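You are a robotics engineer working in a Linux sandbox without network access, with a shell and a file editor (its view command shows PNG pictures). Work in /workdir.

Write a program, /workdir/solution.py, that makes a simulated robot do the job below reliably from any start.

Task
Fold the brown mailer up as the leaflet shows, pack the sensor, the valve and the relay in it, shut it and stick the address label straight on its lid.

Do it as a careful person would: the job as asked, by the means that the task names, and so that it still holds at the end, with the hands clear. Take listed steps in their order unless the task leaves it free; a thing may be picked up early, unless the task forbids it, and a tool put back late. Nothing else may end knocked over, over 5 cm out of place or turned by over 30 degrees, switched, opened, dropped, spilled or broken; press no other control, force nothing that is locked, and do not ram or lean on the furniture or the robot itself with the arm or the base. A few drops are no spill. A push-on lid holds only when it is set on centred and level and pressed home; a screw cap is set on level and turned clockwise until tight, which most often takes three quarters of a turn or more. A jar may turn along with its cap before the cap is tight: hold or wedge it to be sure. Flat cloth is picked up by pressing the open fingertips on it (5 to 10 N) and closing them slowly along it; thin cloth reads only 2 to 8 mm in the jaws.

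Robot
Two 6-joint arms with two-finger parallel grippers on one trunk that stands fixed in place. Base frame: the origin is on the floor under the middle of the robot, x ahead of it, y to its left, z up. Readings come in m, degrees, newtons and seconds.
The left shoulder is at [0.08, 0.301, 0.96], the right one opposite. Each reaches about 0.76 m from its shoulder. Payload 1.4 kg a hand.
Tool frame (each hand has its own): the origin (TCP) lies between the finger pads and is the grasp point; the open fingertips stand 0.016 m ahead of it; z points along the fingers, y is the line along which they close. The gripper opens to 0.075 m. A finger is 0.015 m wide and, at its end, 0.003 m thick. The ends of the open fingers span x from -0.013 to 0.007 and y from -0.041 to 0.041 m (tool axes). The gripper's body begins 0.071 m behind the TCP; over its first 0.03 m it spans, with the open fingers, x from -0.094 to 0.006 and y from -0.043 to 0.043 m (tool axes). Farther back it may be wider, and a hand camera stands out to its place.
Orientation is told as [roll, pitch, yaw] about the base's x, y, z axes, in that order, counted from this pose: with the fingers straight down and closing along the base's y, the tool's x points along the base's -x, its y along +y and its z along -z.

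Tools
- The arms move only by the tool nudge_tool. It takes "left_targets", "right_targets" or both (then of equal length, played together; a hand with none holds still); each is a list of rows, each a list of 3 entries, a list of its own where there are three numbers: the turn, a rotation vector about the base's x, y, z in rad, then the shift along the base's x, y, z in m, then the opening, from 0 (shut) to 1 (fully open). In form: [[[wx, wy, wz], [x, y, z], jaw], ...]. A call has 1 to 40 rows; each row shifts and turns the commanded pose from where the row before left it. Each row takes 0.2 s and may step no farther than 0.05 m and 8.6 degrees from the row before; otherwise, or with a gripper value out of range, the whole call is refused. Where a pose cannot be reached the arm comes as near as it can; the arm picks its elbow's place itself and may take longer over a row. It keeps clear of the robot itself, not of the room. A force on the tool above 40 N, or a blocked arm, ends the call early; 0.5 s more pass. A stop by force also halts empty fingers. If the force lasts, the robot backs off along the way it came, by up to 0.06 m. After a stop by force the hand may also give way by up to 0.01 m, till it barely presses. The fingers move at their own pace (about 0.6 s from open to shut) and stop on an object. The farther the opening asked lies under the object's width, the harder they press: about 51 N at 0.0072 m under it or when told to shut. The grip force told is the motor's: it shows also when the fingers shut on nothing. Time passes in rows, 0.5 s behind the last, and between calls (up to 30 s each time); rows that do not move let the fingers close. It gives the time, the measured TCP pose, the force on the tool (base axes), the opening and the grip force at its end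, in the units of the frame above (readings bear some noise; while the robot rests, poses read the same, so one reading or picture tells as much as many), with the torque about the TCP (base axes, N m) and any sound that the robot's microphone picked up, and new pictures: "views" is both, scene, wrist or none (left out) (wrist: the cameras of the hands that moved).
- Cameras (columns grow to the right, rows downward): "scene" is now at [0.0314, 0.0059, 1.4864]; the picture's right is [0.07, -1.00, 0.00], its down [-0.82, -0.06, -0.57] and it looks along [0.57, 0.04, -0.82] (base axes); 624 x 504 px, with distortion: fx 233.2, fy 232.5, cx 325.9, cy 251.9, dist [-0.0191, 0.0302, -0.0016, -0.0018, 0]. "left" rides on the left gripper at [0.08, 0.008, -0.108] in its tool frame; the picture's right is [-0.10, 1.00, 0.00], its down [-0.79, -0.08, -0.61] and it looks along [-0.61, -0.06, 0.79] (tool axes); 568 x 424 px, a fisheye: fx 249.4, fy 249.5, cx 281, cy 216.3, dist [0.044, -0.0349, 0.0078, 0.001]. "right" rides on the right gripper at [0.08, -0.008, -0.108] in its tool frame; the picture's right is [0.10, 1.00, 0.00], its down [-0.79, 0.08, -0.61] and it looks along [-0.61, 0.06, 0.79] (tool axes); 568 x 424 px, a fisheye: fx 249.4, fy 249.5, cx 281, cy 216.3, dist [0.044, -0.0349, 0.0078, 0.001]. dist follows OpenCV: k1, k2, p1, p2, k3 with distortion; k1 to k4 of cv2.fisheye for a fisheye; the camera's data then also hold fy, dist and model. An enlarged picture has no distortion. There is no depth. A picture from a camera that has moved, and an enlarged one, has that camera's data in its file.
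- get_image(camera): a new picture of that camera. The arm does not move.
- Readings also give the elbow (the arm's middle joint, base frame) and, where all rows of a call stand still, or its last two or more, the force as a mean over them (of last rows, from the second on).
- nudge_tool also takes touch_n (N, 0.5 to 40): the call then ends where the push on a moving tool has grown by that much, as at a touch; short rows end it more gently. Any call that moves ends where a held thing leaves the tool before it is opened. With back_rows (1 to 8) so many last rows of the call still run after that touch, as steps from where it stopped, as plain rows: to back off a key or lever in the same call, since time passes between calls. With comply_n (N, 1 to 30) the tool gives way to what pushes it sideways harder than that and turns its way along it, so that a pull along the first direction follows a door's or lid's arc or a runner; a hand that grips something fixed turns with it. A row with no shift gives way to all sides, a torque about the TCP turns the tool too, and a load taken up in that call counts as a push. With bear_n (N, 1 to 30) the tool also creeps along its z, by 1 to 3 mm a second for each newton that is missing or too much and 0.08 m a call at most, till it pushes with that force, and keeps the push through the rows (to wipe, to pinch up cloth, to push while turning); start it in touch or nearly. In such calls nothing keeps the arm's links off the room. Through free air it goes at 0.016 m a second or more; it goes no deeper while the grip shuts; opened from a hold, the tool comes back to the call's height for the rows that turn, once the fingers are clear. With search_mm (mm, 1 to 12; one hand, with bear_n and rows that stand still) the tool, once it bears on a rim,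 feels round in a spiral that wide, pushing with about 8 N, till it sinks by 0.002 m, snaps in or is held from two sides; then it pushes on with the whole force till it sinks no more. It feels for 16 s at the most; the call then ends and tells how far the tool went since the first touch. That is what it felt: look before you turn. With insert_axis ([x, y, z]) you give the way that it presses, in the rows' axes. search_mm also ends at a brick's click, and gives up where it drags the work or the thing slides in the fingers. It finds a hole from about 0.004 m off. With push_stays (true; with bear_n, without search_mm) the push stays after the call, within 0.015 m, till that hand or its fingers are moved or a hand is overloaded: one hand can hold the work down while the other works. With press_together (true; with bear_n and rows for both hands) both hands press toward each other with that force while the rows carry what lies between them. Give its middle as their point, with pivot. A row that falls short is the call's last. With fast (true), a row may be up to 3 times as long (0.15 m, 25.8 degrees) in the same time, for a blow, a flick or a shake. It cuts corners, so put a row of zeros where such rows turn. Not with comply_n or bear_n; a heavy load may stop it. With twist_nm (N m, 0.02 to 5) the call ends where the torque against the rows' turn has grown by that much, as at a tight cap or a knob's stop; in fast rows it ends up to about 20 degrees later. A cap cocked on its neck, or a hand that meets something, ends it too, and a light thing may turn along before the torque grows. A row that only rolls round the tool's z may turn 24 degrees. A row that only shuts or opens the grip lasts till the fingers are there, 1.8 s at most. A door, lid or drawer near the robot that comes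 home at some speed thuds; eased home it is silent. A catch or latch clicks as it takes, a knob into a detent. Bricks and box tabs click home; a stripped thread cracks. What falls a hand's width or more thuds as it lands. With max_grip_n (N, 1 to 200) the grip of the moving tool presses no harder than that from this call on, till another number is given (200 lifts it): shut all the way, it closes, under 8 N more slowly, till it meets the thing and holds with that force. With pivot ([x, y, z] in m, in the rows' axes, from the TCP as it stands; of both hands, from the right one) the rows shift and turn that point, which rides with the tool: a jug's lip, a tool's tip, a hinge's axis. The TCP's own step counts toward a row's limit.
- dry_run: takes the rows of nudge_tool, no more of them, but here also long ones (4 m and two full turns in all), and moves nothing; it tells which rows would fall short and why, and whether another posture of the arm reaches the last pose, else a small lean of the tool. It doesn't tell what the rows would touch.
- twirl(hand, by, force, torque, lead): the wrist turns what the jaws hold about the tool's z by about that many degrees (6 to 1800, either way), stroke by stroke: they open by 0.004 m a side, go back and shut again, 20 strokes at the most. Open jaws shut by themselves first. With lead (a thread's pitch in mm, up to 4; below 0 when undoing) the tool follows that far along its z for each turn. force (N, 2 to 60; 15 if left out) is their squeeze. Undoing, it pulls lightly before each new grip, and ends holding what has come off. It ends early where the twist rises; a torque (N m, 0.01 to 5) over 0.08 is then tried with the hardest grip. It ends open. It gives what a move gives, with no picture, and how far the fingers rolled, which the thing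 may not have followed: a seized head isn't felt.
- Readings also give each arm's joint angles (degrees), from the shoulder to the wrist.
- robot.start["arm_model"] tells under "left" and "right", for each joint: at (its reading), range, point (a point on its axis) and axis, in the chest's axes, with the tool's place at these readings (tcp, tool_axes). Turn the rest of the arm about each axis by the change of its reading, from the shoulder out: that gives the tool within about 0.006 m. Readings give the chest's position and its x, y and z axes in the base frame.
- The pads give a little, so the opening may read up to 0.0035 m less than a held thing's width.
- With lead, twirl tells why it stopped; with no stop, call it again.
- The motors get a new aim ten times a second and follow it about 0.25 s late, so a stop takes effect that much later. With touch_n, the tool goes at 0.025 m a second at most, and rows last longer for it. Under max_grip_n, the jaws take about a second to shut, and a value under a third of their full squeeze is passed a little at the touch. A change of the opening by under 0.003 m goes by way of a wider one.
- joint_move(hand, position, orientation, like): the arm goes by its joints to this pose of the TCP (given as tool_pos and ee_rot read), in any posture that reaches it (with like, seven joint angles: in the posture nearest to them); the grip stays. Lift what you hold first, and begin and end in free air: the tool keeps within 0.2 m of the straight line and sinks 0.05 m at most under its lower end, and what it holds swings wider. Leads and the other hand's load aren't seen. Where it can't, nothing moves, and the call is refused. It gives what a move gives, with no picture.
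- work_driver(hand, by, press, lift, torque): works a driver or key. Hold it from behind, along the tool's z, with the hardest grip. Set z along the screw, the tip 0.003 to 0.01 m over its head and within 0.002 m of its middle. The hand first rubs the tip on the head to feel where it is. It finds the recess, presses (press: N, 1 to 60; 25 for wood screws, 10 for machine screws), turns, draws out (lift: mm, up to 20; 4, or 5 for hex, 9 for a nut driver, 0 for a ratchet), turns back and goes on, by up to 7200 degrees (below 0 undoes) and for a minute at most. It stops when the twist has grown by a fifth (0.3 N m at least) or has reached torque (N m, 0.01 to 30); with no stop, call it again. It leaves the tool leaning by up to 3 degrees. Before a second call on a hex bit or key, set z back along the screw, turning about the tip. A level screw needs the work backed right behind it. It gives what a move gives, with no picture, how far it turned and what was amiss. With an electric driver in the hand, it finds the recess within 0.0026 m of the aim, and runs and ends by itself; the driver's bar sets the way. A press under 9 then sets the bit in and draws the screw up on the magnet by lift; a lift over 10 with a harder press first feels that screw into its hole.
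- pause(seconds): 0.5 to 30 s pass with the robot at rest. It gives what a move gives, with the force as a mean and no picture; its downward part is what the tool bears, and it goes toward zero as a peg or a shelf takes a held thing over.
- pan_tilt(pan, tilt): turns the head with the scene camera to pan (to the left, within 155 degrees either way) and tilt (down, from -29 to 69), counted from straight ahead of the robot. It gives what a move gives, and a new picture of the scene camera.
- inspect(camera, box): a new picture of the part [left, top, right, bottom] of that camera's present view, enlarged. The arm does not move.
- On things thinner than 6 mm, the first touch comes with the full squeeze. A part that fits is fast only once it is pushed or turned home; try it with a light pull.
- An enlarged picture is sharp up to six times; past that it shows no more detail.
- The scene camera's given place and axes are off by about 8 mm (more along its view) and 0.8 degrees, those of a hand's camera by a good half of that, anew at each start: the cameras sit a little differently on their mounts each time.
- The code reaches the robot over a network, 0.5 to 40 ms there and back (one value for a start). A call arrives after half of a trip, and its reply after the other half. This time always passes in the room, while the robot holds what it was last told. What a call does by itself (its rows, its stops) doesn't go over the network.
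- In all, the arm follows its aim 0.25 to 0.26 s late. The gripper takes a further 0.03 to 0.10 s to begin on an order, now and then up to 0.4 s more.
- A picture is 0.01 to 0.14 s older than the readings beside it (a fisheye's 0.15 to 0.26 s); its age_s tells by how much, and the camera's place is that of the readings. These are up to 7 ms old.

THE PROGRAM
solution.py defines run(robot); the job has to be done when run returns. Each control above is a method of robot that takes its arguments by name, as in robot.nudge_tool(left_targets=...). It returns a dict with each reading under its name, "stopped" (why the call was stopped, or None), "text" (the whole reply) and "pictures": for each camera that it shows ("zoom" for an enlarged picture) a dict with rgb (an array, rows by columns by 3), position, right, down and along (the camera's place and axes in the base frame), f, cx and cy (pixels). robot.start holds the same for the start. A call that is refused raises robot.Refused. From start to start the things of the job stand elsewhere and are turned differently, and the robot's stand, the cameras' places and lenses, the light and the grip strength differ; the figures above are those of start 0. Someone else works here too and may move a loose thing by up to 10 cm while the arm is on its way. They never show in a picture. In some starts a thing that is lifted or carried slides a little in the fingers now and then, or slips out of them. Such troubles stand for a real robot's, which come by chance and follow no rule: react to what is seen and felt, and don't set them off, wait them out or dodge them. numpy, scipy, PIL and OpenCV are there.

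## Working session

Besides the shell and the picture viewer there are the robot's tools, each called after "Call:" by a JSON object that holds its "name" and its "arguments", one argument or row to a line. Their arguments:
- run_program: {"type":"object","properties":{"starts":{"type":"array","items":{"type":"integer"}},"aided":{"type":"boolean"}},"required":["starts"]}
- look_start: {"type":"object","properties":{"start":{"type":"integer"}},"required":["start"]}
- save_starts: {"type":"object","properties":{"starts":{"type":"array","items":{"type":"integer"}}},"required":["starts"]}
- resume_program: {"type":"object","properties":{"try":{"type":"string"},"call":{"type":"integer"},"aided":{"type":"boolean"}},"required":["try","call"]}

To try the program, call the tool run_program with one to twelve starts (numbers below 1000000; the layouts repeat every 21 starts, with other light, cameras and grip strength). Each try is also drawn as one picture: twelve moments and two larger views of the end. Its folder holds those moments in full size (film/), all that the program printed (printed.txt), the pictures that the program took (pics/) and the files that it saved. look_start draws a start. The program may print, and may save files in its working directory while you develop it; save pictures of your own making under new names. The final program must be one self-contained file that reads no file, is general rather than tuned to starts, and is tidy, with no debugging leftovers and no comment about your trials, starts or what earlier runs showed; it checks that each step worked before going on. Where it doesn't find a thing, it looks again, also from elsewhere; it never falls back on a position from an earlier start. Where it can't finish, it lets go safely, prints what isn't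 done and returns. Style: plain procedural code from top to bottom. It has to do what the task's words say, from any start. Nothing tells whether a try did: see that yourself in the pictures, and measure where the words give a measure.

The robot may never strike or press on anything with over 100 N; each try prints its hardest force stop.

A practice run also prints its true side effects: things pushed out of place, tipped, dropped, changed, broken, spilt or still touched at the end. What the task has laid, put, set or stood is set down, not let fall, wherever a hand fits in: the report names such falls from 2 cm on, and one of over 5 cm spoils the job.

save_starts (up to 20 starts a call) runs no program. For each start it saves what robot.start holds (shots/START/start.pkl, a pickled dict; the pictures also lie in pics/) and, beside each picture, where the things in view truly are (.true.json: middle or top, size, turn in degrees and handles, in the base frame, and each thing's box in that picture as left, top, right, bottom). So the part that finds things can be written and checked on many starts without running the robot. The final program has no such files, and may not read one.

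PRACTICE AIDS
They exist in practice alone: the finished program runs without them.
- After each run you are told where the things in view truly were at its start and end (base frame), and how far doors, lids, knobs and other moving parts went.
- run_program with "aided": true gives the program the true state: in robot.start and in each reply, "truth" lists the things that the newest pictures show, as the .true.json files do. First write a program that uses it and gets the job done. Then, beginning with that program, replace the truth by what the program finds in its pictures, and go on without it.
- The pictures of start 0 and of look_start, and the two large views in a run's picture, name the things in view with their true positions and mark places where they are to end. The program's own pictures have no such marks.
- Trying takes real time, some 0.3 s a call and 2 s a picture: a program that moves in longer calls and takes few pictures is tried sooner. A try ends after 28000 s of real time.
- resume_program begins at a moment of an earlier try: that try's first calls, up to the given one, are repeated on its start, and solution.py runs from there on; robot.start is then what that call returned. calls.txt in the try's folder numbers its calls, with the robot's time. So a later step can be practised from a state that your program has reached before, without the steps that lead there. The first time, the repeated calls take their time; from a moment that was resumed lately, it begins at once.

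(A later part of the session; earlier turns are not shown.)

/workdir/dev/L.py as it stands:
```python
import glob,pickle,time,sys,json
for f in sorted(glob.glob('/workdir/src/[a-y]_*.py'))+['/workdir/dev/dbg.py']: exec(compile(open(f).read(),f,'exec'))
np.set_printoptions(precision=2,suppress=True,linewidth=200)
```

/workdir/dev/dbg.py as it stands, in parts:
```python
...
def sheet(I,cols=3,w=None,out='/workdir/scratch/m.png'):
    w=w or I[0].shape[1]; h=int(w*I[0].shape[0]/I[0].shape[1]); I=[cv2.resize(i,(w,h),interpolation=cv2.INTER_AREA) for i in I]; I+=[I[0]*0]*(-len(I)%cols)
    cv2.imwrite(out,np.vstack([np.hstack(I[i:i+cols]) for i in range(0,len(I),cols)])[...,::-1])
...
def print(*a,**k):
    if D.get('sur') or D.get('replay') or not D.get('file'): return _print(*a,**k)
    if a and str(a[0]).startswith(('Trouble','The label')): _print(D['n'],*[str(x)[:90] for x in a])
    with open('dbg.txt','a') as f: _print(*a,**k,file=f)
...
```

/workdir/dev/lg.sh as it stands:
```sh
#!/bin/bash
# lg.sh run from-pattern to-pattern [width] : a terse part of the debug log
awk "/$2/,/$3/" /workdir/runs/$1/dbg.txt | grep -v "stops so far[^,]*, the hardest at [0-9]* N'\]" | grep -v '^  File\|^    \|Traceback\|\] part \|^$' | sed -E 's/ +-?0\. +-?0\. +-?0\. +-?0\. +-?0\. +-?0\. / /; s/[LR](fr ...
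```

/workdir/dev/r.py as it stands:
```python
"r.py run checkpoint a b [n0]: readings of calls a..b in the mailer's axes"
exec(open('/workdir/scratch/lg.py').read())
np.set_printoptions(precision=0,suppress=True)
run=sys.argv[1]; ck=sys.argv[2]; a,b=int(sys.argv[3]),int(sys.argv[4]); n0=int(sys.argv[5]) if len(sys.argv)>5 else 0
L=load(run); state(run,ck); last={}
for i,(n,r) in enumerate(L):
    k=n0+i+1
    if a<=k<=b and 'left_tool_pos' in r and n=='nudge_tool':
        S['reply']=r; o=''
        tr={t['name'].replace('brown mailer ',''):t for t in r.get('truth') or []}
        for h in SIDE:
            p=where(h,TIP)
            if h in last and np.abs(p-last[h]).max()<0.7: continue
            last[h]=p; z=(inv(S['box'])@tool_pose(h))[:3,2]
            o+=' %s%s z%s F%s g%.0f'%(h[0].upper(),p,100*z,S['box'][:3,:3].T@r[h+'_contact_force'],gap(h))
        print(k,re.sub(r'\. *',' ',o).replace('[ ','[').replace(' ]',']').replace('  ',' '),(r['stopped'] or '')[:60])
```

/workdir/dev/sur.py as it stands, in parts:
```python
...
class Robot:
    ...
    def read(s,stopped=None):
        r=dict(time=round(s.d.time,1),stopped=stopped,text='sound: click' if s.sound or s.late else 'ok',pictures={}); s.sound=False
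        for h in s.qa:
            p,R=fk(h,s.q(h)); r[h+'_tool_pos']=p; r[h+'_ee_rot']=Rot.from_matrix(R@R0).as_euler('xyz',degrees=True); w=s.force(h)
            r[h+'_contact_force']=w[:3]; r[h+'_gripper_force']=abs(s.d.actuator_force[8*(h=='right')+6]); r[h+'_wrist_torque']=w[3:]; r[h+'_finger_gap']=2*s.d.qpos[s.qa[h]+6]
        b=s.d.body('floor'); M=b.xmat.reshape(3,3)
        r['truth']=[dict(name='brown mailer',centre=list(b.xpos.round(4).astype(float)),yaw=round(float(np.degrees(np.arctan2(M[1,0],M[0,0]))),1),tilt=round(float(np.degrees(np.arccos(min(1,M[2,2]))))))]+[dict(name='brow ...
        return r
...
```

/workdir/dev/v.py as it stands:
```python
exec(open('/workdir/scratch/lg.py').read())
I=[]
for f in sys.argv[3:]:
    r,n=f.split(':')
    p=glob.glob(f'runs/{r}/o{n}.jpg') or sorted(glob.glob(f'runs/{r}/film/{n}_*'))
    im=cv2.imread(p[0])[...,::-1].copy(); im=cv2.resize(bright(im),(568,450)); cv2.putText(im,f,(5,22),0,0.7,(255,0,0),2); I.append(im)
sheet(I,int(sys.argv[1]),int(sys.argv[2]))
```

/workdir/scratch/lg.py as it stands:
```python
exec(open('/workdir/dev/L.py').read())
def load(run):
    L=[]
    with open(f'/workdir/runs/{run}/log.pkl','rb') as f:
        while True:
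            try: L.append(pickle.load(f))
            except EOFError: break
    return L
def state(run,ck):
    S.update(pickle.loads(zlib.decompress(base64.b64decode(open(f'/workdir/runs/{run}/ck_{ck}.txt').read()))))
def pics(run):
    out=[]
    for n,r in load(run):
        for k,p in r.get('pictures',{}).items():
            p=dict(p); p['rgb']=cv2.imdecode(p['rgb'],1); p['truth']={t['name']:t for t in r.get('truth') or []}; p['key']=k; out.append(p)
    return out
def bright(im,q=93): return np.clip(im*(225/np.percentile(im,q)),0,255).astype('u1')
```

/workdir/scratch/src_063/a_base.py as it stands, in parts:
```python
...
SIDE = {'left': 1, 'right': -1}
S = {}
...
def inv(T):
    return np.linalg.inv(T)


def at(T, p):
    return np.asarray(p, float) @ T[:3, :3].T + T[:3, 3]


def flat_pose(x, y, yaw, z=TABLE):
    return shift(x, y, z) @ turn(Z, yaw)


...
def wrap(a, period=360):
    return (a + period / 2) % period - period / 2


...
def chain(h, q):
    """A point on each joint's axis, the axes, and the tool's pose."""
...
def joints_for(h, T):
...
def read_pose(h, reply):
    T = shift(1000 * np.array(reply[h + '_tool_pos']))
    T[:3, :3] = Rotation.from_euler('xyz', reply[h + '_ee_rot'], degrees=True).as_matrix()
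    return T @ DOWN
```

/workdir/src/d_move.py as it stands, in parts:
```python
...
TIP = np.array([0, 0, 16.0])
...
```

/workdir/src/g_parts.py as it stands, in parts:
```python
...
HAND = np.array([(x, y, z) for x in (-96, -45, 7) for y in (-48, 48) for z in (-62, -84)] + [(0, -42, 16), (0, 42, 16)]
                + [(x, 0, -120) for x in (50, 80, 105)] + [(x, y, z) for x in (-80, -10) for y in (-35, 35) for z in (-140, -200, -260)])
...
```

```bash
cd /workdir; python3 dev/r.py 064_start13 19 371 382; echo; python3 dev/r.py 064_start7 19 359 370; echo;  python3 dev/r.py 064_start12 19 386 397; python3 dev/v.py 3 520 064_start13:379 064_start7:367 064_start12:394
```

```text
371  L[28 6 157] z[88 -23 -42] F[-1 -4 1] g70 R[90 -25 69] z[-64 24 -73] F[3 -1 21] g0 
372  L[27 -9 143] z[86 -25 -43] F[1 4 0] g70 
373  L[27 -9 141] z[86 -19 -47] F[1 3 1] g65 
374  L[26 -11 133] z[86 -11 -50] F[1 2 1] g58 
375  L[26 -14 122] z[86 -5 -51] F[1 0 2] g51 R[90 -27 68] z[-64 24 -73] F[2 0 20] g0 
376  L[26 -18 112] z[85 1 -52] F[2 -2 2] g44 
377  L[28 3 119] z[86 13 -50] F[-0 -1 2] g33 
378  L[28 -5 93] z[86 32 -40] F[1 -3 4] g26 
380  L[24 -49 80] z[86 -7 -51] F[-1 -2 2] g65 R[89 -24 69] z[-65 25 -72] F[2 -1 18] g0 
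382  L[28 -46 75] z[87 -9 -48] F[-2 -2 12] g66 

359  L[28 5 157] z[87 -24 -42] F[-1 2 1] g70 R[90 -27 68] z[-65 23 -72] F[-0 -0 19] g0 
360  L[27 -8 144] z[87 -25 -43] F[-1 3 -0] g70 R[90 -27 68] z[-65 23 -72] F[-0 -0 17] g0 
361  L[27 -11 140] z[87 -18 -46] F[1 3 0] g65 R[90 -27 68] z[-65 23 -72] F[1 -0 18] g0 
362  L[26 -12 133] z[86 -11 -50] F[-0 1 2] g58 R[89 -28 68] z[-65 23 -72] F[1 1 18] g0 
363  L[25 -14 125] z[86 -3 -51] F[-0 0 2] g52 
364  L[26 -14 115] z[85 3 -52] F[1 -1 2] g44 
365  L[28 2 121] z[86 15 -49] F[1 0 2] g38 R[89 -29 67] z[-65 23 -72] F[-1 1 19] g0 
366  L[28 -7 92] z[85 33 -41] F[-2 -5 5] g38 R[89 -30 67] z[-65 22 -72] F[-0 2 19] g0 
368  L[25 -54 81] z[85 -9 -51] F[-1 -2 2] g66 R[90 -27 68] z[-65 23 -72] F[1 -1 18] g0 
370  L[31 -47 77] z[88 -9 -47] F[-1 -2 13] g65 

386  L[27 6 160] z[88 -24 -42] F[-1 -1 1] g70 R[91 -26 68] z[-64 24 -73] F[1 -0 19] g0 
387  L[26 -9 145] z[87 -25 -43] F[1 4 1] g70 
388  L[26 -11 140] z[86 -19 -48] F[1 2 1] g65 
389  L[25 -12 131] z[86 -12 -50] F[2 0 2] g59 
390  L[25 -15 123] z[85 -5 -52] F[1 -0 2] g51 R[91 -27 67] z[-64 24 -73] F[0 0 18] g0 
391  L[26 -17 115] z[85 0 -53] F[1 -3 2] g43 
392  L[27 -17 109] z[85 6 -52] F[1 -2 2] g35 
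393  L[28 -25 77] z[86 21 -48] F[1 -4 2] g35 R[91 -29 67] z[-64 23 -73] F[1 2 19] g0 
395  L[21 -53 80] z[86 -8 -51] F[-1 -2 4] g66 R[91 -25 68] z[-64 24 -72] F[0 -2 17] g0 
397  L[27 -52 76] z[87 -11 -48] F[-2 -3 13] g65 
```

View /workdir/scratch/m.png

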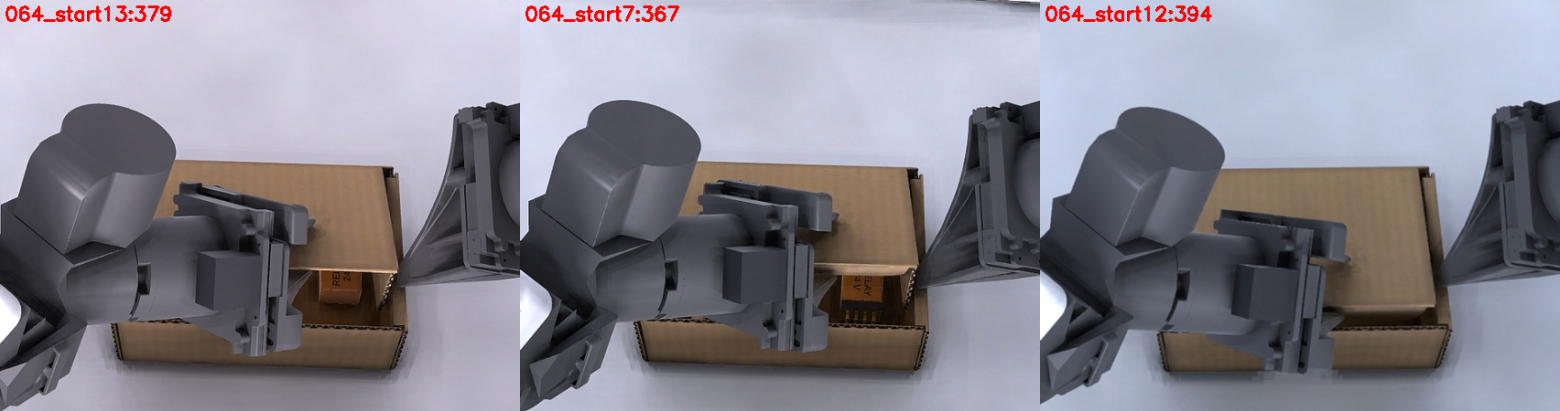

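```bash
cd /workdir; for s in 2 3 0; do echo == $s; dev/lg.sh 064_start$s 'CHECKPOINT 20' 'ZZZ' 190 | grep -v "done:" | sed -E 's/\|.*//; s/ +/ /g' | head -36; done
```

```text
== 2
CHECKPOINT 20 call 426 t 834.5
[429] label [ 440.7 -266.1 815. ] -25.7 60 
[429] pinch (np.float64(80.0), (0, -1), 24, 39) 
[432] label [ 448.5 -270.2 815. ] -26.4 41 
[436] r at [276.5 36.4 74.6] miss [-1.8 2.1 -0.4] rot [ 1.5 -0.2 -0.6] F [-0.3 -5.1 1.9] gap 5.2 grip 60
[440] label [ 459.6 -252.6 815. ] -14.1 15 
CHECKPOINT 21 call 440 t 858.3
[443] r at [ 25.8 -0.5 110.6] miss [ 10.2 -1.6 -23.9] rot [-5.7 -6.8 -2.1] F [10. -3.2 -1.3] gap 3.4 grip 60
[444] r at [ 19.2 -13.3 96.2] miss [ 3.7 7.9 16.2] rot [ 1.4 -5.7 -3.2] F [ 5.3 -3.5 1.6] gap 3.4 grip 60
[445] laid 
[464] lid 88.0 
[466] look left [-1.5 -1.3 0. ] [ 1.9 -2.6 7. -3.4 -0.4 2. ] 0.3 
<run_path>.Failed: the mailer does not look as it should
 
Trouble: the mailer does not look as it should
[469] look [-77.2 -16.6 6.3] {'lid': 92} 0.58 
[472] lid 88.0 
[474] look left [-0.2 -2.5 -0.6] [ 0.2 -0. 0.2 0. -0.3 0.3] 0.71 
[476] look [0.1 2.4 0.7] {} 0.6 
[490] lid 88.0 
[492] look left [ 2.2 -2. -0.3] [ 0.1 0.1 0.7 -0.3 -0.4 0.2] 0.69 
[494] look [1.1 2.4 0.3] {} 0.61 
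[495] label [394.9 78.9 808. ] -9.5 11 
[496] end 
<run_path>.Failed: the label is not to be seen on the lid
 
Trouble: the label is not to be seen on the lid
[499] look [ 0. 0.1 -0. ] {'lid': 90} 0.61 
[502] lid 88.0 
[504] look left [ 1.1 -2.2 -0.4] [ 0.1 0.1 0.8 -0.3 -0.3 0.2] 0.71 
[506] look [-1.1 2.1 0.5] {} 0.58 
[520] lid 88.0 
[522] look left [ 1.9 -1.8 0.2] [ 0.1 0.1 0.7 -0.3 -0.3 0.1] 0.71 
[524] look [1.2 2.2 0.3] {} 0.56 
[525] label [395.8 75.8 808. ] -9.3 10 
[526] end 
== 3
CHECKPOINT 20 call 471 t 904.9
[474] label [ 353.6 -447.6 815. ] 11.0 80 
[474] pinch (np.float64(36.90681803930812), (25, 1), 24, 33) 
[477] label [ 348.8 -443.5 815. ] 11.6 72 
[481] r at [434.3 -59.1 81.6] miss [0.8 1.8 6.6] rot [-0.6 1.1 0.2] F [ 1.2 -0.9 0.8] gap 0.2 grip 55
[485] label [ 348.8 -443.5 815. ] 11.0 0 
CHECKPOINT 21 call 485 t 927.5
[488] r at [ 19.5 -4.1 128.4] miss [ 0.4 0.2 -0.7] rot [-1.7 -0.3 0.5] F [ 1.9 -1.6 0.5] gap 0.2 grip 55
[489] r at [ 19.2 -20.7 83. ] miss [0.1 0.6 3. ] rot [-1. 0.1 0.6] F [ 1.9 -0.6 3.6] gap 0.2 grip 55
[490] laid 
[509] lid 88.0 
[511] look left [-2.6 -1.6 0.4] [ 2.4 -4.2 4.2 -3.6 -3.1 0.8] 0.42 
[513] look [-47.5 -13.3 3.2] {} 0.76 
[514] label [379.6 14.6 808. ] 4.9 20 
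[515] end 
<run_path>.Failed: the label is not to be seen on the lid
 
Trouble: the label is not to be seen on the lid
[518] look [-0.6 -0.1 0. ] {'lid': 90} 0.8 
[521] lid 88.0 
[523] look left [ 0. -3.5 -0.3] [ 0.2 0. 0.7 -0.1 -0.2 0.3] 0.84 
[525] look [0.1 3.1 0.3] {} 0.56 
[539] lid 88.0 
[541] look left [-0.9 -1.8 -0. ] [ 0.1 -0.1 1.1 -0.3 -0.1 0.1] 0.86 
[543] look [1. 1.7 0.1] {} 0.64 
[544] label [373.7 22.4 808. ] -9.2 9 
[545] end 
<run_path>.Failed: the label is not to be seen on the lid
 
Trouble: the label is not to be seen on the lid
[548] look [ 0.1 -0.1 -0. ] {'lid': 90} 0.64 
[551] lid 88.0 
[553] look left [ 0.7 -3. -0.2] [ 0.2 0. 0.9 -0.4 -0.1 0.2] 0.87 
[555] look [-0.3 2.9 0.2] {} 0.56 
[569] lid 88.0 
[571] look left [-0.8 -7.3 -1.6] [ 0.5 -0. 0.8 -0.3 -0.2 0.7] 0.86 
== 0
CHECKPOINT 20 call 357 t 708.2
[360] label [ 510.6 -183.5 815. ] -20.8 80 
[360] pinch (np.float64(71.0), (0, -1), 39, 42) 
[363] label [ 514.5 -184.3 815. ] -21.6 46 
[367] r at [186.1 92.2 85.3] miss [-5.4 9.3 10.3] rot [ 1.6 0.3 -0.2] F [ 0.2 -3. 3.7] gap 0.0 grip 51
[371] label [ 524.9 -167.2 815. ] 12.3 10 
CHECKPOINT 21 call 371 t 729.7
[374] r at [ 8.9 8.2 134.9] miss [-0.3 -0.5 1.4] rot [-0.5 -0.5 -0.4] F [ 3. -1.3 -0.4] gap 0.0 grip 51
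[375] r at [ 6.2 -13.2 83.1] miss [-3. 1.9 3.1] rot [-0.7 -0.1 0.1] F [0.1 1. 1.9] gap 0.0 grip 51
[376] laid 
[395] lid 88.0 
[397] look left [ 0.5 3.6 -0.6] [-0.2 0. -1.3 0.1 0.3 -0.1] 0.87 
[399] look [-0.2 -5. 0.2] {} 0.82 
[400] label [408.8 4.3 808. ] 4.0 60 
[401] end 
The label lies 13 mm and 0.9 degrees off its place.
CHECKPOINT 22 call 401 t 806.0
```

```bash
cd /workdir; cat > scratch/t1.py <<'E'
exec(open('/workdir/scratch/lg.py').read())
I=[]
for run,ns in (('064_start2',(429,432,440,445)),('064_start3',(474,477,485,490)),('064_start0',(360,363,371,376))):
    L=load(run)
    for n in ns:
        for k,p in L[n-1][1]['pictures'].items():
            im=cv2.resize(bright(cv2.imdecode(p['rgb'],1)),(568,440)).copy(); cv2.putText(im,'%s:%d'%(run[4:],n),(5,22),0,0.8,(255,0,0),2); I.append(im)
sheet(I,4,400)
for run,n in (('064_start2',429),('064_start3',474),('064_start0',360)):
    L=load(run)
    for m in (n,n+3,n+7,n+11,n+16):
        print(run,m,[(t['name'],np.round(np.array(t['centre'])*1000).tolist(),round(t['yaw']),round(t.get('tilt',0)),np.round(np.array(t['size'])*1000).tolist() if m==n else '') for t in L[m-1][1].get('truth') or [] if 'label' in t['name']])
E
python3 scratch/t1.py; python3 dev/r.py 064_start2 20 433 444
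```

```text
064_start2 429 [('address label', [435.0, -265.0, 815.0], -116, 0, [60.0, 90.0, 0.0]), ('label feeder', [469.0, -281.0, 777.0], -116, 0, [120.0, 118.0, 75.0])]
064_start2 432 [('address label', [435.0, -265.0, 815.0], -116, 0, ''), ('label feeder', [469.0, -281.0, 777.0], -116, 0, '')]
064_start2 436 [('address label', [435.0, -265.0, 818.0], -116, 2, ''), ('label feeder', [469.0, -281.0, 777.0], -116, 0, '')]
064_start2 440 [('address label', [379.0, -238.0, 846.0], -114, 19, ''), ('label feeder', [399.0, -247.0, 796.0], -114, 21, '')]
064_start2 445 [('address label', [405.0, -23.0, 839.0], -161, 28, ''), ('label feeder', [398.0, -65.0, 801.0], -161, 28, '')]
064_start3 474 [('address label', [356.0, -446.0, 815.0], -78, 0, [60.0, 90.0, 0.0]), ('label feeder', [393.0, -438.0, 777.0], -78, 0, [120.0, 118.0, 75.0])]
064_start3 477 [('address label', [356.0, -446.0, 815.0], -78, 0, ''), ('label feeder', [393.0, -438.0, 777.0], -78, 0, '')]
064_start3 481 [('address label', [357.0, -446.0, 821.0], -79, 1, ''), ('label feeder', [393.0, -438.0, 777.0], -79, 0, '')]
064_start3 485 [('address label', [312.0, -461.0, 870.0], -79, 30, ''), ('label feeder', [393.0, -438.0, 777.0], -79, 0, '')]
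064_start3 490 [('address label', [412.0, -42.0, 819.0], -91, 2, '')]
064_start0 360 [('address label', [511.0, -193.0, 815.0], -111, 0, [60.0, 90.0, 0.0])]
064_start0 363 [('address label', [511.0, -193.0, 815.0], -111, 0, ''), ('label feeder', [546.0, -206.0, 777.0], -111, 0, '')]
064_start0 367 [('address label', [524.0, -189.0, 825.0], -110, 0, ''), ('label feeder', [547.0, -206.0, 777.0], -111, 0, '')]
064_start0 371 [('address label', [463.0, -178.0, 862.0], -110, 47, ''), ('label feeder', [547.0, -206.0, 777.0], -111, 0, '')]
064_start0 376 [('address label', [414.0, -3.0, 819.0], -86, 3, '')]
433  L[-361 -186 206] z[ -0 -1 -100] F[-1 2 1] g75 R[272 8 81] z[34 86 -38] F[1 -2 2] g36 
434  R[270 13 86] z[34 86 -38] F[0 -1 2] g36 
435  R[278 35 76] z[34 86 -38] F[-0 -2 1] g36 
436  R[276 36 75] z[33 86 -38] F[-0 -5 2] g5 
437  R[281 36 120] z[26 82 -51] F[ 2 2 -16] g3 
438  R[255 -21 113] z[25 83 -50] F[-0 7 -9] g4 
441  L[-361 -187 206] z[ -0 -1 -100] F[-1 2 1] g75 R[52 -9 121] z[12 73 -67] F[9 0 -4] g3 
442  R[41 -13 111] z[ 8 75 -66] F[5 -6 0] g3 
443  R[26 -0 111] z[11 71 -70] F[10 -3 -1] g3 
444  R[19 -13 96] z[10 79 -61] F[5 -4 2] g3 
```

View /workdir/scratch/m.png

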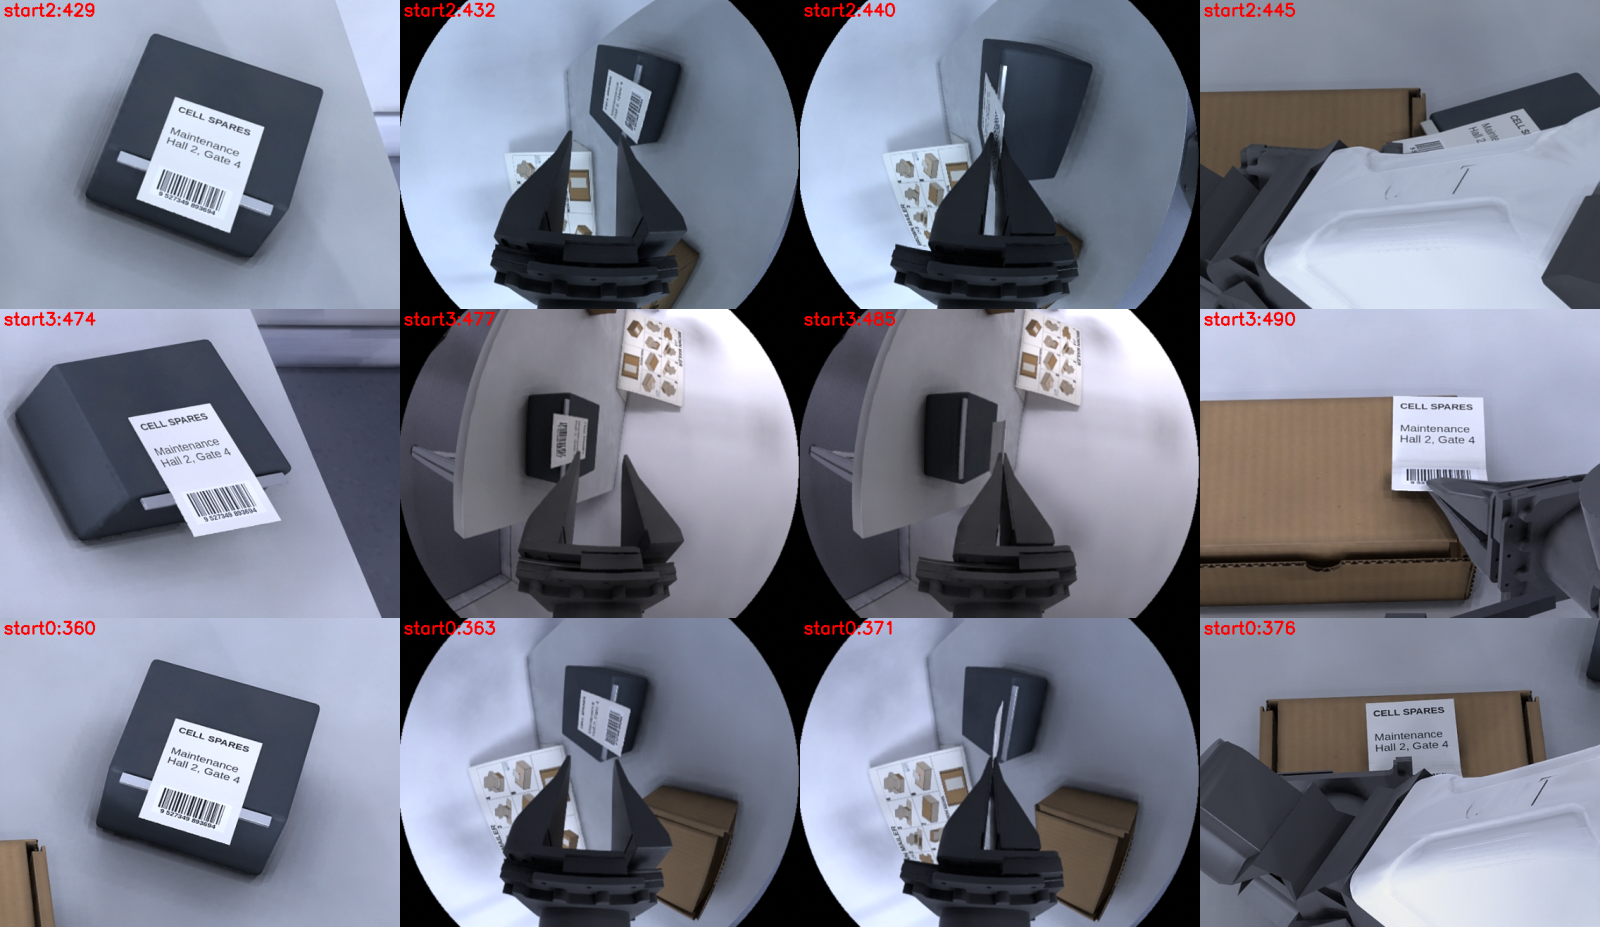

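```bash
cd /workdir; grep -h "The label lies" runs/06*/dbg.txt; cat > scratch/t2.py <<'E'
exec(open('/workdir/scratch/lg.py').read())
run=sys.argv[1]; L=load(run); last=None
for n in range(int(sys.argv[2]),int(sys.argv[3])):
    r=L[n-1][1]
    T={t['name']:t for t in r.get('truth') or []}
    b=T.get('brown mailer')
    print(n,L[n-1][0],r.get('time'),b and (np.round(np.array(b['centre'])*1000).tolist(),round(b['yaw'])), np.round(np.array(r.get('right_tool_pos',[0]))*1000), np.round(r.get('right_contact_force',[0])))
E
python3 scratch/t2.py 064_start3 470 494; python3 - <<'E'
exec(open('/workdir/scratch/lg.py').read())
for run in ('064_start0','064_start5','064_start7','064_start12','064_start14','062_start1','062_start9','062_start11'):
    L=load(run)
    for n,r in L[::-1]:
        T={t['name']:t for t in r.get('truth') or []}
        if 'address label' in T and 'brown mailer' in T:
            b=T['brown mailer']; B=flat_pose(b['centre'][0]*1000,b['centre'][1]*1000,b['yaw']); l=T['address label']
            print(run,at(inv(B),np.array(l['centre'])*1000).round(1),round(wrap(l['yaw']-b['yaw']),1),round(l['tilt'],1)); break
E
```

```text
The label lies 13 mm and 0.9 degrees off its place.
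The label lies 6 mm and 0.2 degrees off its place.
The label lies 3 mm and 0.1 degrees off its place.
The label lies 8 mm and 0.8 degrees off its place.
The label lies 5 mm and 0.6 degrees off its place.
470 nudge_tool 904.9 ([401.0, -18.0, 741.0], -92) [ 268. -403.  959.] [-0.  0. -1.]
471 inspect None ([401.0, -18.0, 741.0], -92) [0] [0]
472 nudge_tool 907.0 ([401.0, -18.0, 741.0], -92) [ 198. -477. 1007.] [-1.  0. -1.]
473 pan_tilt 908.1 ([401.0, -18.0, 741.0], -92) [ 195. -475. 1008.] [-1. -0. -2.]
474 inspect None ([401.0, -18.0, 741.0], -92) [0] [0]
475 nudge_tool 912.9 ([401.0, -18.0, 741.0], -92) [ 269. -470.  885.] [-0.  2.  0.]
476 pause 914.0 ([401.0, -18.0, 741.0], -92) [ 272. -472.  888.] [0. 2. 1.]
477 get_image None ([401.0, -18.0, 741.0], -92) [0] [0]
478 nudge_tool 916.8 ([401.0, -18.0, 741.0], -92) [ 287. -470.  822.] [-0. -2. -1.]
479 nudge_tool 918.5 ([401.0, -18.0, 741.0], -92) [ 292. -471.  827.] [-1. -3. -2.]
480 nudge_tool 919.9 ([401.0, -18.0, 741.0], -92) [ 312. -458.  816.] [ 0. -2. -1.]
481 nudge_tool 921.2 ([401.0, -18.0, 741.0], -92) [ 313. -458.  824.] [-1. -1.  1.]
482 nudge_tool 925.1 ([401.0, -18.0, 741.0], -92) [ 328. -458.  909.] [ 0. -1. -1.]
483 nudge_tool 926.5 ([401.0, -18.0, 741.0], -92) [ 273. -473.  889.] [-0.  2.  0.]
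484 pause 927.5 ([401.0, -18.0, 741.0], -92) [ 272. -472.  890.] [-0.  2.  1.]
485 get_image None ([401.0, -18.0, 741.0], -92) [0] [0]
486 nudge_tool 934.1 ([388.0, 33.0, 741.0], -88) [378. -42. 902.] [ 1.  1. -0.]
487 nudge_tool 935.9 ([388.0, 33.0, 741.0], -88) [381. -44. 871.] [-0. -2.  1.]
488 nudge_tool 937.6 ([388.0, 33.0, 741.0], -88) [387. -41. 878.] [-2. -2.  0.]
489 nudge_tool 941.6 ([388.0, 33.0, 741.0], -88) [370. -41. 832.] [-1. -2.  4.]
490 inspect None ([388.0, 33.0, 741.0], -88) [0] [0]
491 nudge_tool 945.5 ([388.0, 32.0, 741.0], -88) [370. -41. 832.] [ 1. -0.  3.]
492 nudge_tool 947.5 ([388.0, 32.0, 741.0], -88) [370. -41. 832.] [1. 1. 2.]
493 nudge_tool 949.0 ([388.0, 32.0, 741.0], -88) [357. -41. 831.] [ 1.  0. -2.]
064_start0 [ 7.8 14.6 66. ] 1.0 2
064_start5 [20.6  8.1 66. ] 0.0 2
064_start7 [22.7  4.6 70. ] -1.0 2
064_start12 [22.   1.6 65. ] 0.0 2
064_start14 [16.9  5.3 67. ] 0.0 1
062_start1 [16.2  1.9 65. ] 1.0 2
062_start9 [20.2 -9.2 65. ] 1.0 2
062_start11 [26.9 -2.8 65. ] 1.0 2
```

```bash
cd /workdir; cat > scratch/t3.py <<'E'
exec(open('/workdir/scratch/lg.py').read())
run='064_start3'; L=load(run); state(run,'21')
a=read_pose('right',L[483][1]); b=read_pose('right',L[485][1])
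qa,qb=joints_for('right',a),joints_for('right',b); print(qa,qb, S['box'][:3,3])
for t in np.linspace(0,1,9):
    q=qa+t*(qb-qa); P,_,T=chain('right',q+S['right']['offsets']); pts=at(T,HAND); 
    print(round(t,2),at(T,TIP).round(),'low',pts[pts[:,2].argmin()].round(),'wrist',P[3].round(),P[4].round())
print(L[485][1]['text'])
E
python3 scratch/t3.py; python3 - <<'E'
# all jumps of things between consecutive truths
exec(open('/workdir/scratch/lg.py').read())
for d in sorted(glob.glob('runs/06[24]_*')):
    L=load(d[5:]); last={}
    for i,(n,r) in enumerate(L):
        for t in r.get('truth') or []:
            k=t['name']
            if k in ('brown mailer','valve','relay','sensor','label feeder') and 'centre' in t:
                c=np.array(t['centre'])*1000
                if k in last and np.linalg.norm(c-last[k][0])>25 and c[2]<790 and last[k][0][2]<790:
                    tips=[np.linalg.norm(np.array(x[h+'_tool_pos'])*1000-p) for x in [y for _,y in L[last[k][1]:i+1] if 'left_tool_pos' in y] for h in SIDE for p in (c,last[k][0])]
                    if tips and min(tips)>(125 if k=='brown mailer' else 60): print(d[5:],k,last[k][1]+1,i+1,last[k][0].round(),c.round(),round(min(tips)))
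                last[k]=(c,i)
E
```

```text
[-68.65  37.44 106.69  72.74  29.52 -28.46] [ 36.4    6.13 152.68 -37.51  97.77 110.03] [399.83 -17.72 740.  ]
0.0 [ 283. -463.  887.] low [ 266. -467.  849.] wrist [ 191. -646. 1006.] [ 175. -604.  947.]
0.12 [ 305. -413.  857.] low [ 282. -421.  824.] wrist [ 255. -591. 1011.] [ 238. -564.  944.]
0.25 [ 326. -368.  829.] low [ 298. -382.  801.] wrist [ 301. -524. 1014.] [ 288. -513.  942.]
0.38 [ 348. -325.  807.] low [ 318. -344.  784.] wrist [ 327. -453. 1017.] [ 325. -452.  943.]
0.5 [ 372. -279.  794.] low [ 341. -299.  774.] wrist [ 333. -382. 1018.] [ 346. -386.  946.]
0.62 [ 395. -225.  794.] low [ 364. -245.  773.] wrist [ 321. -316. 1019.] [ 350. -318.  951.]
0.75 [ 409. -164.  810.] low [ 380. -181.  785.] wrist [ 295. -261. 1019.] [ 336. -254.  958.]
0.88 [409. -99. 843.] low [ 381. -109.  813.] wrist [ 258. -217. 1017.] [ 307. -197.  966.]
1.0 [387. -38. 891.] low [363. -38. 857.] wrist [ 214. -189. 1015.] [ 265. -152.  976.]
time: 934.1
left_tool_pos: [0.2721, 0.4013, 0.9639]
left_ee_rot: [-1.5, 0.1, -2.3]
left_contact_force: [1.2, 0.4, 1.6]
left_wrist_torque: [-0.03, -0.04, 0.0]
left_finger_gap: 0.0754
left_gripper_force: 0.1
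left_joint angles: [-22.1, 1.4, 0.0, 106.8, 72.5, 88.7, -24.3]
left_elbow: [0.0846, 0.3136, 1.2253]
right_tool_pos: [0.3785, -0.0422, 0.9017]
right_ee_rot: [58.1, 13.1, -70.7]
right_contact_force: [1.2, 0.9, -0.2]
right_wrist_torque: [-0.06, 0.04, 0.02]
right_finger_gap: 0.0001
right_gripper_force: 53.4
right_joint angles: [36.4, 6.1, 0.0, 152.7, -37.4, 97.7, 110.0]
right_elbow: [0.0994, -0.2715, 1.2254]
right joints allow a turn about the tool's z of: [0.0, -230.0]
chest position: [0.0, 0.0002, 0.9601]
chest axes: [[1.0, 0.0, 0.0], [0.0, 1.0, 0.0], [0.0, 0.0, 1.0]]
head pan, tilt: [0.1, 58.1]
062_start4 valve 33 34 [311. 195. 749.] [279. 151. 749.] 66
064_start10 valve 530 531 [438.  26. 752.] [432.  70. 752.] 99
064_start10 sensor 588 589 [431.  26. 751.] [442. -20. 752.] 95
064_start10 valve 588 589 [427.  76. 752.] [437.  29. 752.] 101
064_start10 relay 588 589 [430. -31. 753.] [441. -77. 754.] 81
064_start2 brown mailer 440 441 [410.  23. 741.] [401.  83. 741.] 138
064_start3 brown mailer 485 486 [401. -18. 741.] [388.  33. 741.] 164
064_start3 valve 485 486 [402.  36. 752.] [386.  86. 752.] 171
064_start4 brown mailer 428 429 [409. -33. 745.] [372. -31. 741.] 136
064_start4 sensor 428 429 [420. -30. 754.] [381. -28. 751.] 139
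064_start4 valve 428 429 [410.  21. 755.] [371.  22. 752.] 187
064_start4 relay 428 429 [409. -87. 757.] [371. -86. 753.] 81
064_start4 sensor 431 432 [382. -29. 751.] [341. -50. 751.] 116
064_start4 valve 431 432 [371.  21. 752.] [318.  -4. 752.] 118
```

```bash
cd /workdir; for d in runs/064_*; do grep -B1 "stopped in row\|out of reach" $d/dbg.txt | grep -v "^--" | sed -E "s/stops so far: //; s/\(the readings.*//; s/\|.*//" | cut -c1-190 | sed "s/^/${d:14} /" ; done | grep -v "CHECKPOINT" | head -70
```

```text
0 [231] seen (array([9.1, 9.5]), 0) 
0   ! 232 ['1, the hardest at 40 N', 'stopped in row 6 (left hand): the force on the tool passed its limit at 40 N 
10 [324] grip l at [-379.9   61.     8.9] miss [-3.4 -5.1 -2.6] rot [-0.4  0.3  0.3] F [-0.5 -1.   4.6] gap 26.2 grip 58
10   ! 326 ['stopped in row 3 (left hand): the held thing left the tool; the commanded pose is now the measured one']
10 [559] grip l at [-453.4   44.8    9.9] miss [-0.7 -0.3 -1.6] rot [ 0.9 -0.7 -0.1] F [-0.1  0.4  2.8] gap 41.2 grip 58
10   ! 561 ['stopped in row 4 (left hand): the held thing left the tool; the commanded pose is now the measured one']
10   margin 593 right -24 0 [ -5.  83.  14. 116.  36. -65.]
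10   ! 593 ['left hand out of reach, approached as far as the arm can: row 19 (row 19: joint 4 at its end (1 is at the shoulder); short by 0.01 m and 2.0 degrees)']
12 [196] down 
12   ! 197 ['stopped in row 3 (left hand): the held thing left the tool; the commanded pose is now the measured one']
12 [240] down 
12   ! 241 ['stopped in row 3 (right hand): the held thing left the tool; the commanded pose is now the measured one']
12   ! 242 ['stopped in row 2 (right hand): the held thing left the tool; the commanded pose is now the measured one']
13 [206] down 
13   ! 207 ['stopped in row 3 (left hand): the held thing left the tool; the commanded pose is now the measured one']
13 [270] seen (array([-5.3, -0.1]), -3) 
13   ! 271 ['1, the hardest at 40 N', 'stopped in row 6 (left hand): the force on the tool passed its limit at 40 N 
15 [188] down 
15   ! 189 ['stopped in row 3 (left hand): the held thing left the tool; the commanded pose is now the measured one']
15 [214] down 
15   ! 215 ['stopped in row 3 (right hand): the held thing left the tool; the commanded pose is now the measured one']
15   File "solution.py", line 1352, in drag_part
15     raise Failed('the %s is out of reach' % name)
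15 <run_path>.Failed: the relay is out of reach
15  
15 Trouble: the relay is out of reach
15   File "solution.py", line 1352, in drag_part
15     raise Failed('the %s is out of reach' % name)
15 <run_path>.Failed: the relay is out of reach
15  
15 Trouble: the relay is out of reach
15   File "solution.py", line 1352, in drag_part
15     raise Failed('the %s is out of reach' % name)
15 <run_path>.Failed: the relay is out of reach
15  
15 Trouble: the relay is out of reach
2 [153] catch True [  4.6  -4.  -13.3] 
2   ! 155 ['1, the hardest at 40 N', 'stopped in row 3 (right hand): the force on the tool passed its limit at 40 N 
3 [230] down 
3   ! 231 ['stopped in row 3 (left hand): the held thing left the tool; the commanded pose is now the measured one']
3 [256] down 
3   ! 257 ['stopped in row 3 (right hand): the held thing left the tool; the commanded pose is now the measured one']
3 [404] steer [-1.5 -2.4 -9.1] [10.4 29.3 21.2] 
3   ! 405 ['stopped in row 7 (left hand): the held thing left the tool; the commanded pose is now the measured one']
4 [214] down 
4   ! 215 ['stopped in row 3 (left hand): the held thing left the tool; the commanded pose is now the measured one']
4 [258] down 
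4   ! 259 ['stopped in row 3 (right hand): the held thing left the tool; the commanded pose is now the measured one']
5 [66] part sensor 0.64 423 319 183 
5   ! 69 ['1, the hardest at 40 N', 'stopped in row 5 (right hand): the force on the tool passed its limit at 40 N 
5   ! 144 ['1, the hardest at 40 N']
5   ! 145 ['right hand out of reach, approached as far as the arm can: row 2 (row 2: the arm would meet the other arm; short by 0.003 m and 0.0 degrees)', '1, the hardest at 40 N']
5   ! 146 ['right hand out of reach, approached as far as the arm can: row 1 (row 1: the arm would meet the other arm; short by 0.004 m and 0.0 degrees)', '1, the hardest at 40 N']
5   ! 147 ['right hand out of reach, approached as far as the arm can: row 1 (row 1: the arm would meet the other arm; short by 0.005 m and 0.0 degrees)', '1, the hardest at 40 N']
5   ! 202 ['1, the hardest at 40 N']
5   ! 203 ['2, the hardest at 40 N', 'stopped in row 1 (left hand): the force on the tool passed its limit at 40 N 
5     raise Failed(trouble)
5 <run_path>.Failed: a move ended short: stopped in row 1 (left hand): the force on the tool passed its limit at 40 N 
5  
5 Trouble: a move ended short: stopped in row 1 (left hand): the force on the tool passed its limit at 40 N 
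5 [321] seen (array([10.4, -0.9]), -3) 
5   ! 322 ['3, the hardest at 40 N', 'stopped in row 6 (left hand): the force on the tool passed its limit at 40 N 
7 [192] down 
7   ! 193 ['stopped in row 3 (right hand): the held thing left the tool; the commanded pose is now the measured one']
```

```bash
cd /workdir; cat > scratch/t4.py <<'E'
exec(open('/workdir/scratch/lg.py').read())
for run,n,h in (('064_start0',232,'left'),('064_start13',271,'left'),('064_start5',322,'left'),('064_start2',155,'right'),('064_start5',69,'right'),('064_start5',203,'left')):
    L=load(run); print(run,n)
    for m in range(n-3,n+2):
        r=L[m-1][1]
        if h+'_tool_pos' in r: print('  ',m,L[m-1][0],r['time'],np.round(np.array(r[h+'_tool_pos'])*1000),np.round(r[h+'_contact_force']),read_pose(h,r)[:3,2].round(2)*100,np.round(r[h+'_joint angles']),round(r[h+'_finger_gap']*1000))
E
python3 scratch/t4.py; grep -n -A3 "^\[6[0-9]\]" runs/064_start5/dbg.txt | cut -c1-140 | tail -12
```

```text
064_start0 232
   229 nudge_tool 474.4 [299. 412. 814.] [ 2. -0.  0.] [ -4.  55. -84.] [-14.   7.   0. 139.  27. 123.  81.] 74
   230 pause 475.4 [302. 414. 815.] [ 3. -0. -0.] [ -3.  56. -83.] [-14.   7.   0. 139.  27. 123.  83.] 74
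   232 nudge_tool 477.7 [286. 422. 759.] [-1. -2.  5.] [ -5.  55. -83.] [-16.  18.   0. 145.  10. 123.  80.] 58
   233 nudge_tool 478.4 [286. 421. 758.] [-2. -2. 10.] [ -5.  55. -83.] [-16.  18.   0. 146.  10. 123.  80.] 58
064_start13 271
   268 nudge_tool 520.8 [492. 238. 812.] [0. 0. 1.] [ 50.  -2. -86.] [  9.  30.   0. 110.  10.  94.   3.] 75
   269 pause 521.8 [500. 236. 814.] [-0.  0.  1.] [ 53.  -2. -85.] [  9.  30.   0. 110.   8.  94.   3.] 75
   271 nudge_tool 524.0 [493. 236. 753.] [-3.  0.  4.] [ 52.  -1. -85.] [ 10.  38.   0. 114.  -3.  94.   4.] 57
   272 nudge_tool 524.8 [493. 236. 753.] [-3. -0.  7.] [ 52.  -1. -85.] [ 10.  38.   0. 114.  -3.  94.   4.] 57
064_start5 322
   319 nudge_tool 612.6 [410. 325. 809.] [0. 0. 1.] [ 52.   7. -85.] [ -3.  14.   0. 135.  -1.  93.   0.] 75
   320 pause 613.7 [417. 326. 812.] [ 0. -0.  1.] [ 55.   8. -83.] [ -3.  14.   0. 135.  -3.  93.   0.] 75
   322 nudge_tool 615.9 [403. 325. 755.] [-2.  0.  3.] [ 54.   7. -84.] [ -3.  24.   0. 141. -18.  92.   0.] 72
   323 nudge_tool 616.6 [403. 324. 755.] [-4.  0.  4.] [ 54.   6. -84.] [ -3.  24.   0. 141. -18.  92.   0.] 72
064_start2 155
   152 nudge_tool 279.6 [472.  22. 772.] [ 4. -3.  1.] [ 32.   4. -95.] [ 38.  59.   0.  64.  41. 100.  44.] 75
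   153 nudge_tool 281.0 [471.  26. 783.] [ 4. -4.  1.] [ 37.   2. -93.] [ 39.  57.   0.  66.  39. 103.  45.] 75
   154 nudge_tool 282.9 [476.   7. 774.] [-4. -3.  0.] [ 29.   3. -96.] [36. 59.  0. 63. 43. 98. 43.] 75
   155 nudge_tool 284.1 [470.  -0. 765.] [-3. -2.  1.] [ 27.  10. -96.] [34. 57.  0. 70. 37. 94. 42.] 75
   156 nudge_tool 290.5 [472.  76. 763.] [-5. -6. 14.] [ 44.  17. -88.] [ 42.  58.   0.  70.  25. 100.  50.] 24
064_start5 69
   67 nudge_tool 105.2 [ 429. -229.  779.] [-0. -1.  0.] [   0.   -3. -100.] [13. 44.  0. 91. 45. 92. -9.] 0
   68 nudge_tool 107.0 [ 433. -228.  758.] [-0. -0.  9.] [   2.   -3. -100.] [13. 47.  0. 92. 41. 92. -9.] 0
   69 nudge_tool 108.5 [ 418. -228.  761.] [-2. -1.  1.] [   1.   -2. -100.] [13. 44.  0. 96. 40. 92. -4.] 0
   70 nudge_tool 110.2 [ 366. -216.  758.] [ 5. -2.  9.] [   2.   -3. -100.] [ 13.  36.   0. 112.  31.  92.  21.] 0
064_start5 203
   200 nudge_tool 395.7 [336.  -7. 758.] [-4.  4. 22.] [ 46. -19. -86.] [ 48.  33.   0. 121.  -2. 103.  52.] 0
   201 nudge_tool 396.4 [336.  -7. 758.] [-4.  4. 20.] [ 47. -19. -86.] [ 48.  33.   0. 121.  -2. 103.  52.] 0
   202 nudge_tool 397.1 [336.  -7. 758.] [-4.  4. 20.] [ 47. -19. -86.] [ 48.  33.   0. 121.  -2. 103.  52.] 0
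   203 nudge_tool 398.1 [339. -12. 762.] [-0.  1.  0.] [ 47. -21. -86.] [ 48.  33.   0. 121.  -3. 102.  52.] 0
   204 nudge_tool 401.4 [320.  38. 906.] [-0.  0. -1.] [ 47. -20. -86.] [ 45.   4.   0. 120.  26. 101.  49.] 18
31:[60] down l at [-380.8  282.4    9.9] miss [-0.1 -0.9 -1.6] rot [0.  0.1 0.1] F [-0.1  0.1  0.7] gap 41.4 grip 60
32:[66] part valve 0.35 449 244 33 |  box[1. 1. 1.] y0 t0
33:[66] part valve 0.68 508 276 336 |  box[1. 1. 1.] y0 t0
34:[66] part valve 0.53 567 266 183 |  box[1. 1. 1.] y0 t0
35:[66] part relay 0.65 607 318 180 |  box[1. 1. 1.] y0 t0
36:[66] part sensor 0.64 423 319 183 |  box[1. 1. 1.] y0 t0
37-  ! 69 ['stops so far: 1, the hardest at 40 N', 'stopped in row 5 (right hand): the force on the tool passed its limit at 40 N (the readi
38-  ! 70 ['stops so far: 1, the hardest at 40 N']
39-  ! 71 ['stops so far: 1, the hardest at 40 N']
```

```bash
cd /workdir; cat > scratch/t5.py <<'E'
exec(open('/workdir/scratch/lg.py').read())
I=[]
for run,ns in (('064_start6',(33,36)),('064_start15',(31,))):
    L=load(run)
    for n in ns:
        for k,p in L[n-1][1]['pictures'].items():
            im=cv2.resize(bright(cv2.imdecode(p['rgb'],1)),(568,440)).copy(); cv2.putText(im,'%s:%d'%(run[4:],n),(5,22),0,0.8,(255,0,0),2); I.append(im)
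sheet(I,3,560)
E
python3 scratch/t5.py; dev/lg.sh 064_start15 'CHECKPOINT 01' 'CHECKPOINT 02' 100 | sed 's/|.*//';  dev/lg.sh 064_start15 'CHECKPOINT 11' 'Trouble' 100 | sed 's/|.*//'
```

```text
CHECKPOINT 01 call 33 t 50.9
 done: finding the things
[33] route [[ 440.8 -142.5 -68.3]
 [ 430. -30. -90. ]] 
[33] carry sensor left 10 -9 
[36] seen (array([-1.7, -0.8]), 0) 
[38] grip l at [-277.3 92.7 9.4] miss [-3.7 -2.8 -2.1] rot [-0. 0.4 0.4] F [1.7 0.3 4.5] gap 41.2 gr
[43] down l at [-396. 278.2 9.8] miss [ 1.6 -0.4 -1.7] rot [-0.1 -0.1 -0.3] F [ 0. -0.2 2.8] gap 41.
[55] look [21.6 5.8 4.6] {} 0.99 
[61] look [2.4 2.2 1.2] {} 0.98 
CHECKPOINT 02 call 61 t 102.5
CHECKPOINT 11 call 230 t 466.7
 done: placing the box
[231] carry valve left 35 -39 
[234] seen (array([-0.6, 2.1]), -3) 
[236] grip l at [-234. 154.8 11.8] miss [-1.3 -1. 0.3] rot [-0.6 0.1 -0.1] F [-1. -0.4 5.5] gap 26.4
[242] down l at [-50.6 1.1 21.5] miss [-1.6 -0.9 3.2] rot [-0.4 0.9 -0.1] F [ 1.1 -1.1 3.3] gap 26.4
[248] look [ 0.3 0.3 -0. ] {'lid': 1} 0.76 
[249] packed valve True (array([-84.7, -13.8]), 6) [('v', [-54.0, 2.0, 12.0], -91, 0)] 
CHECKPOINT 12 call 249 t 496.0
 done: packing the valve
<run_path>.Failed: the relay is out of reach
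 
Trouble: the relay is out of reach
```

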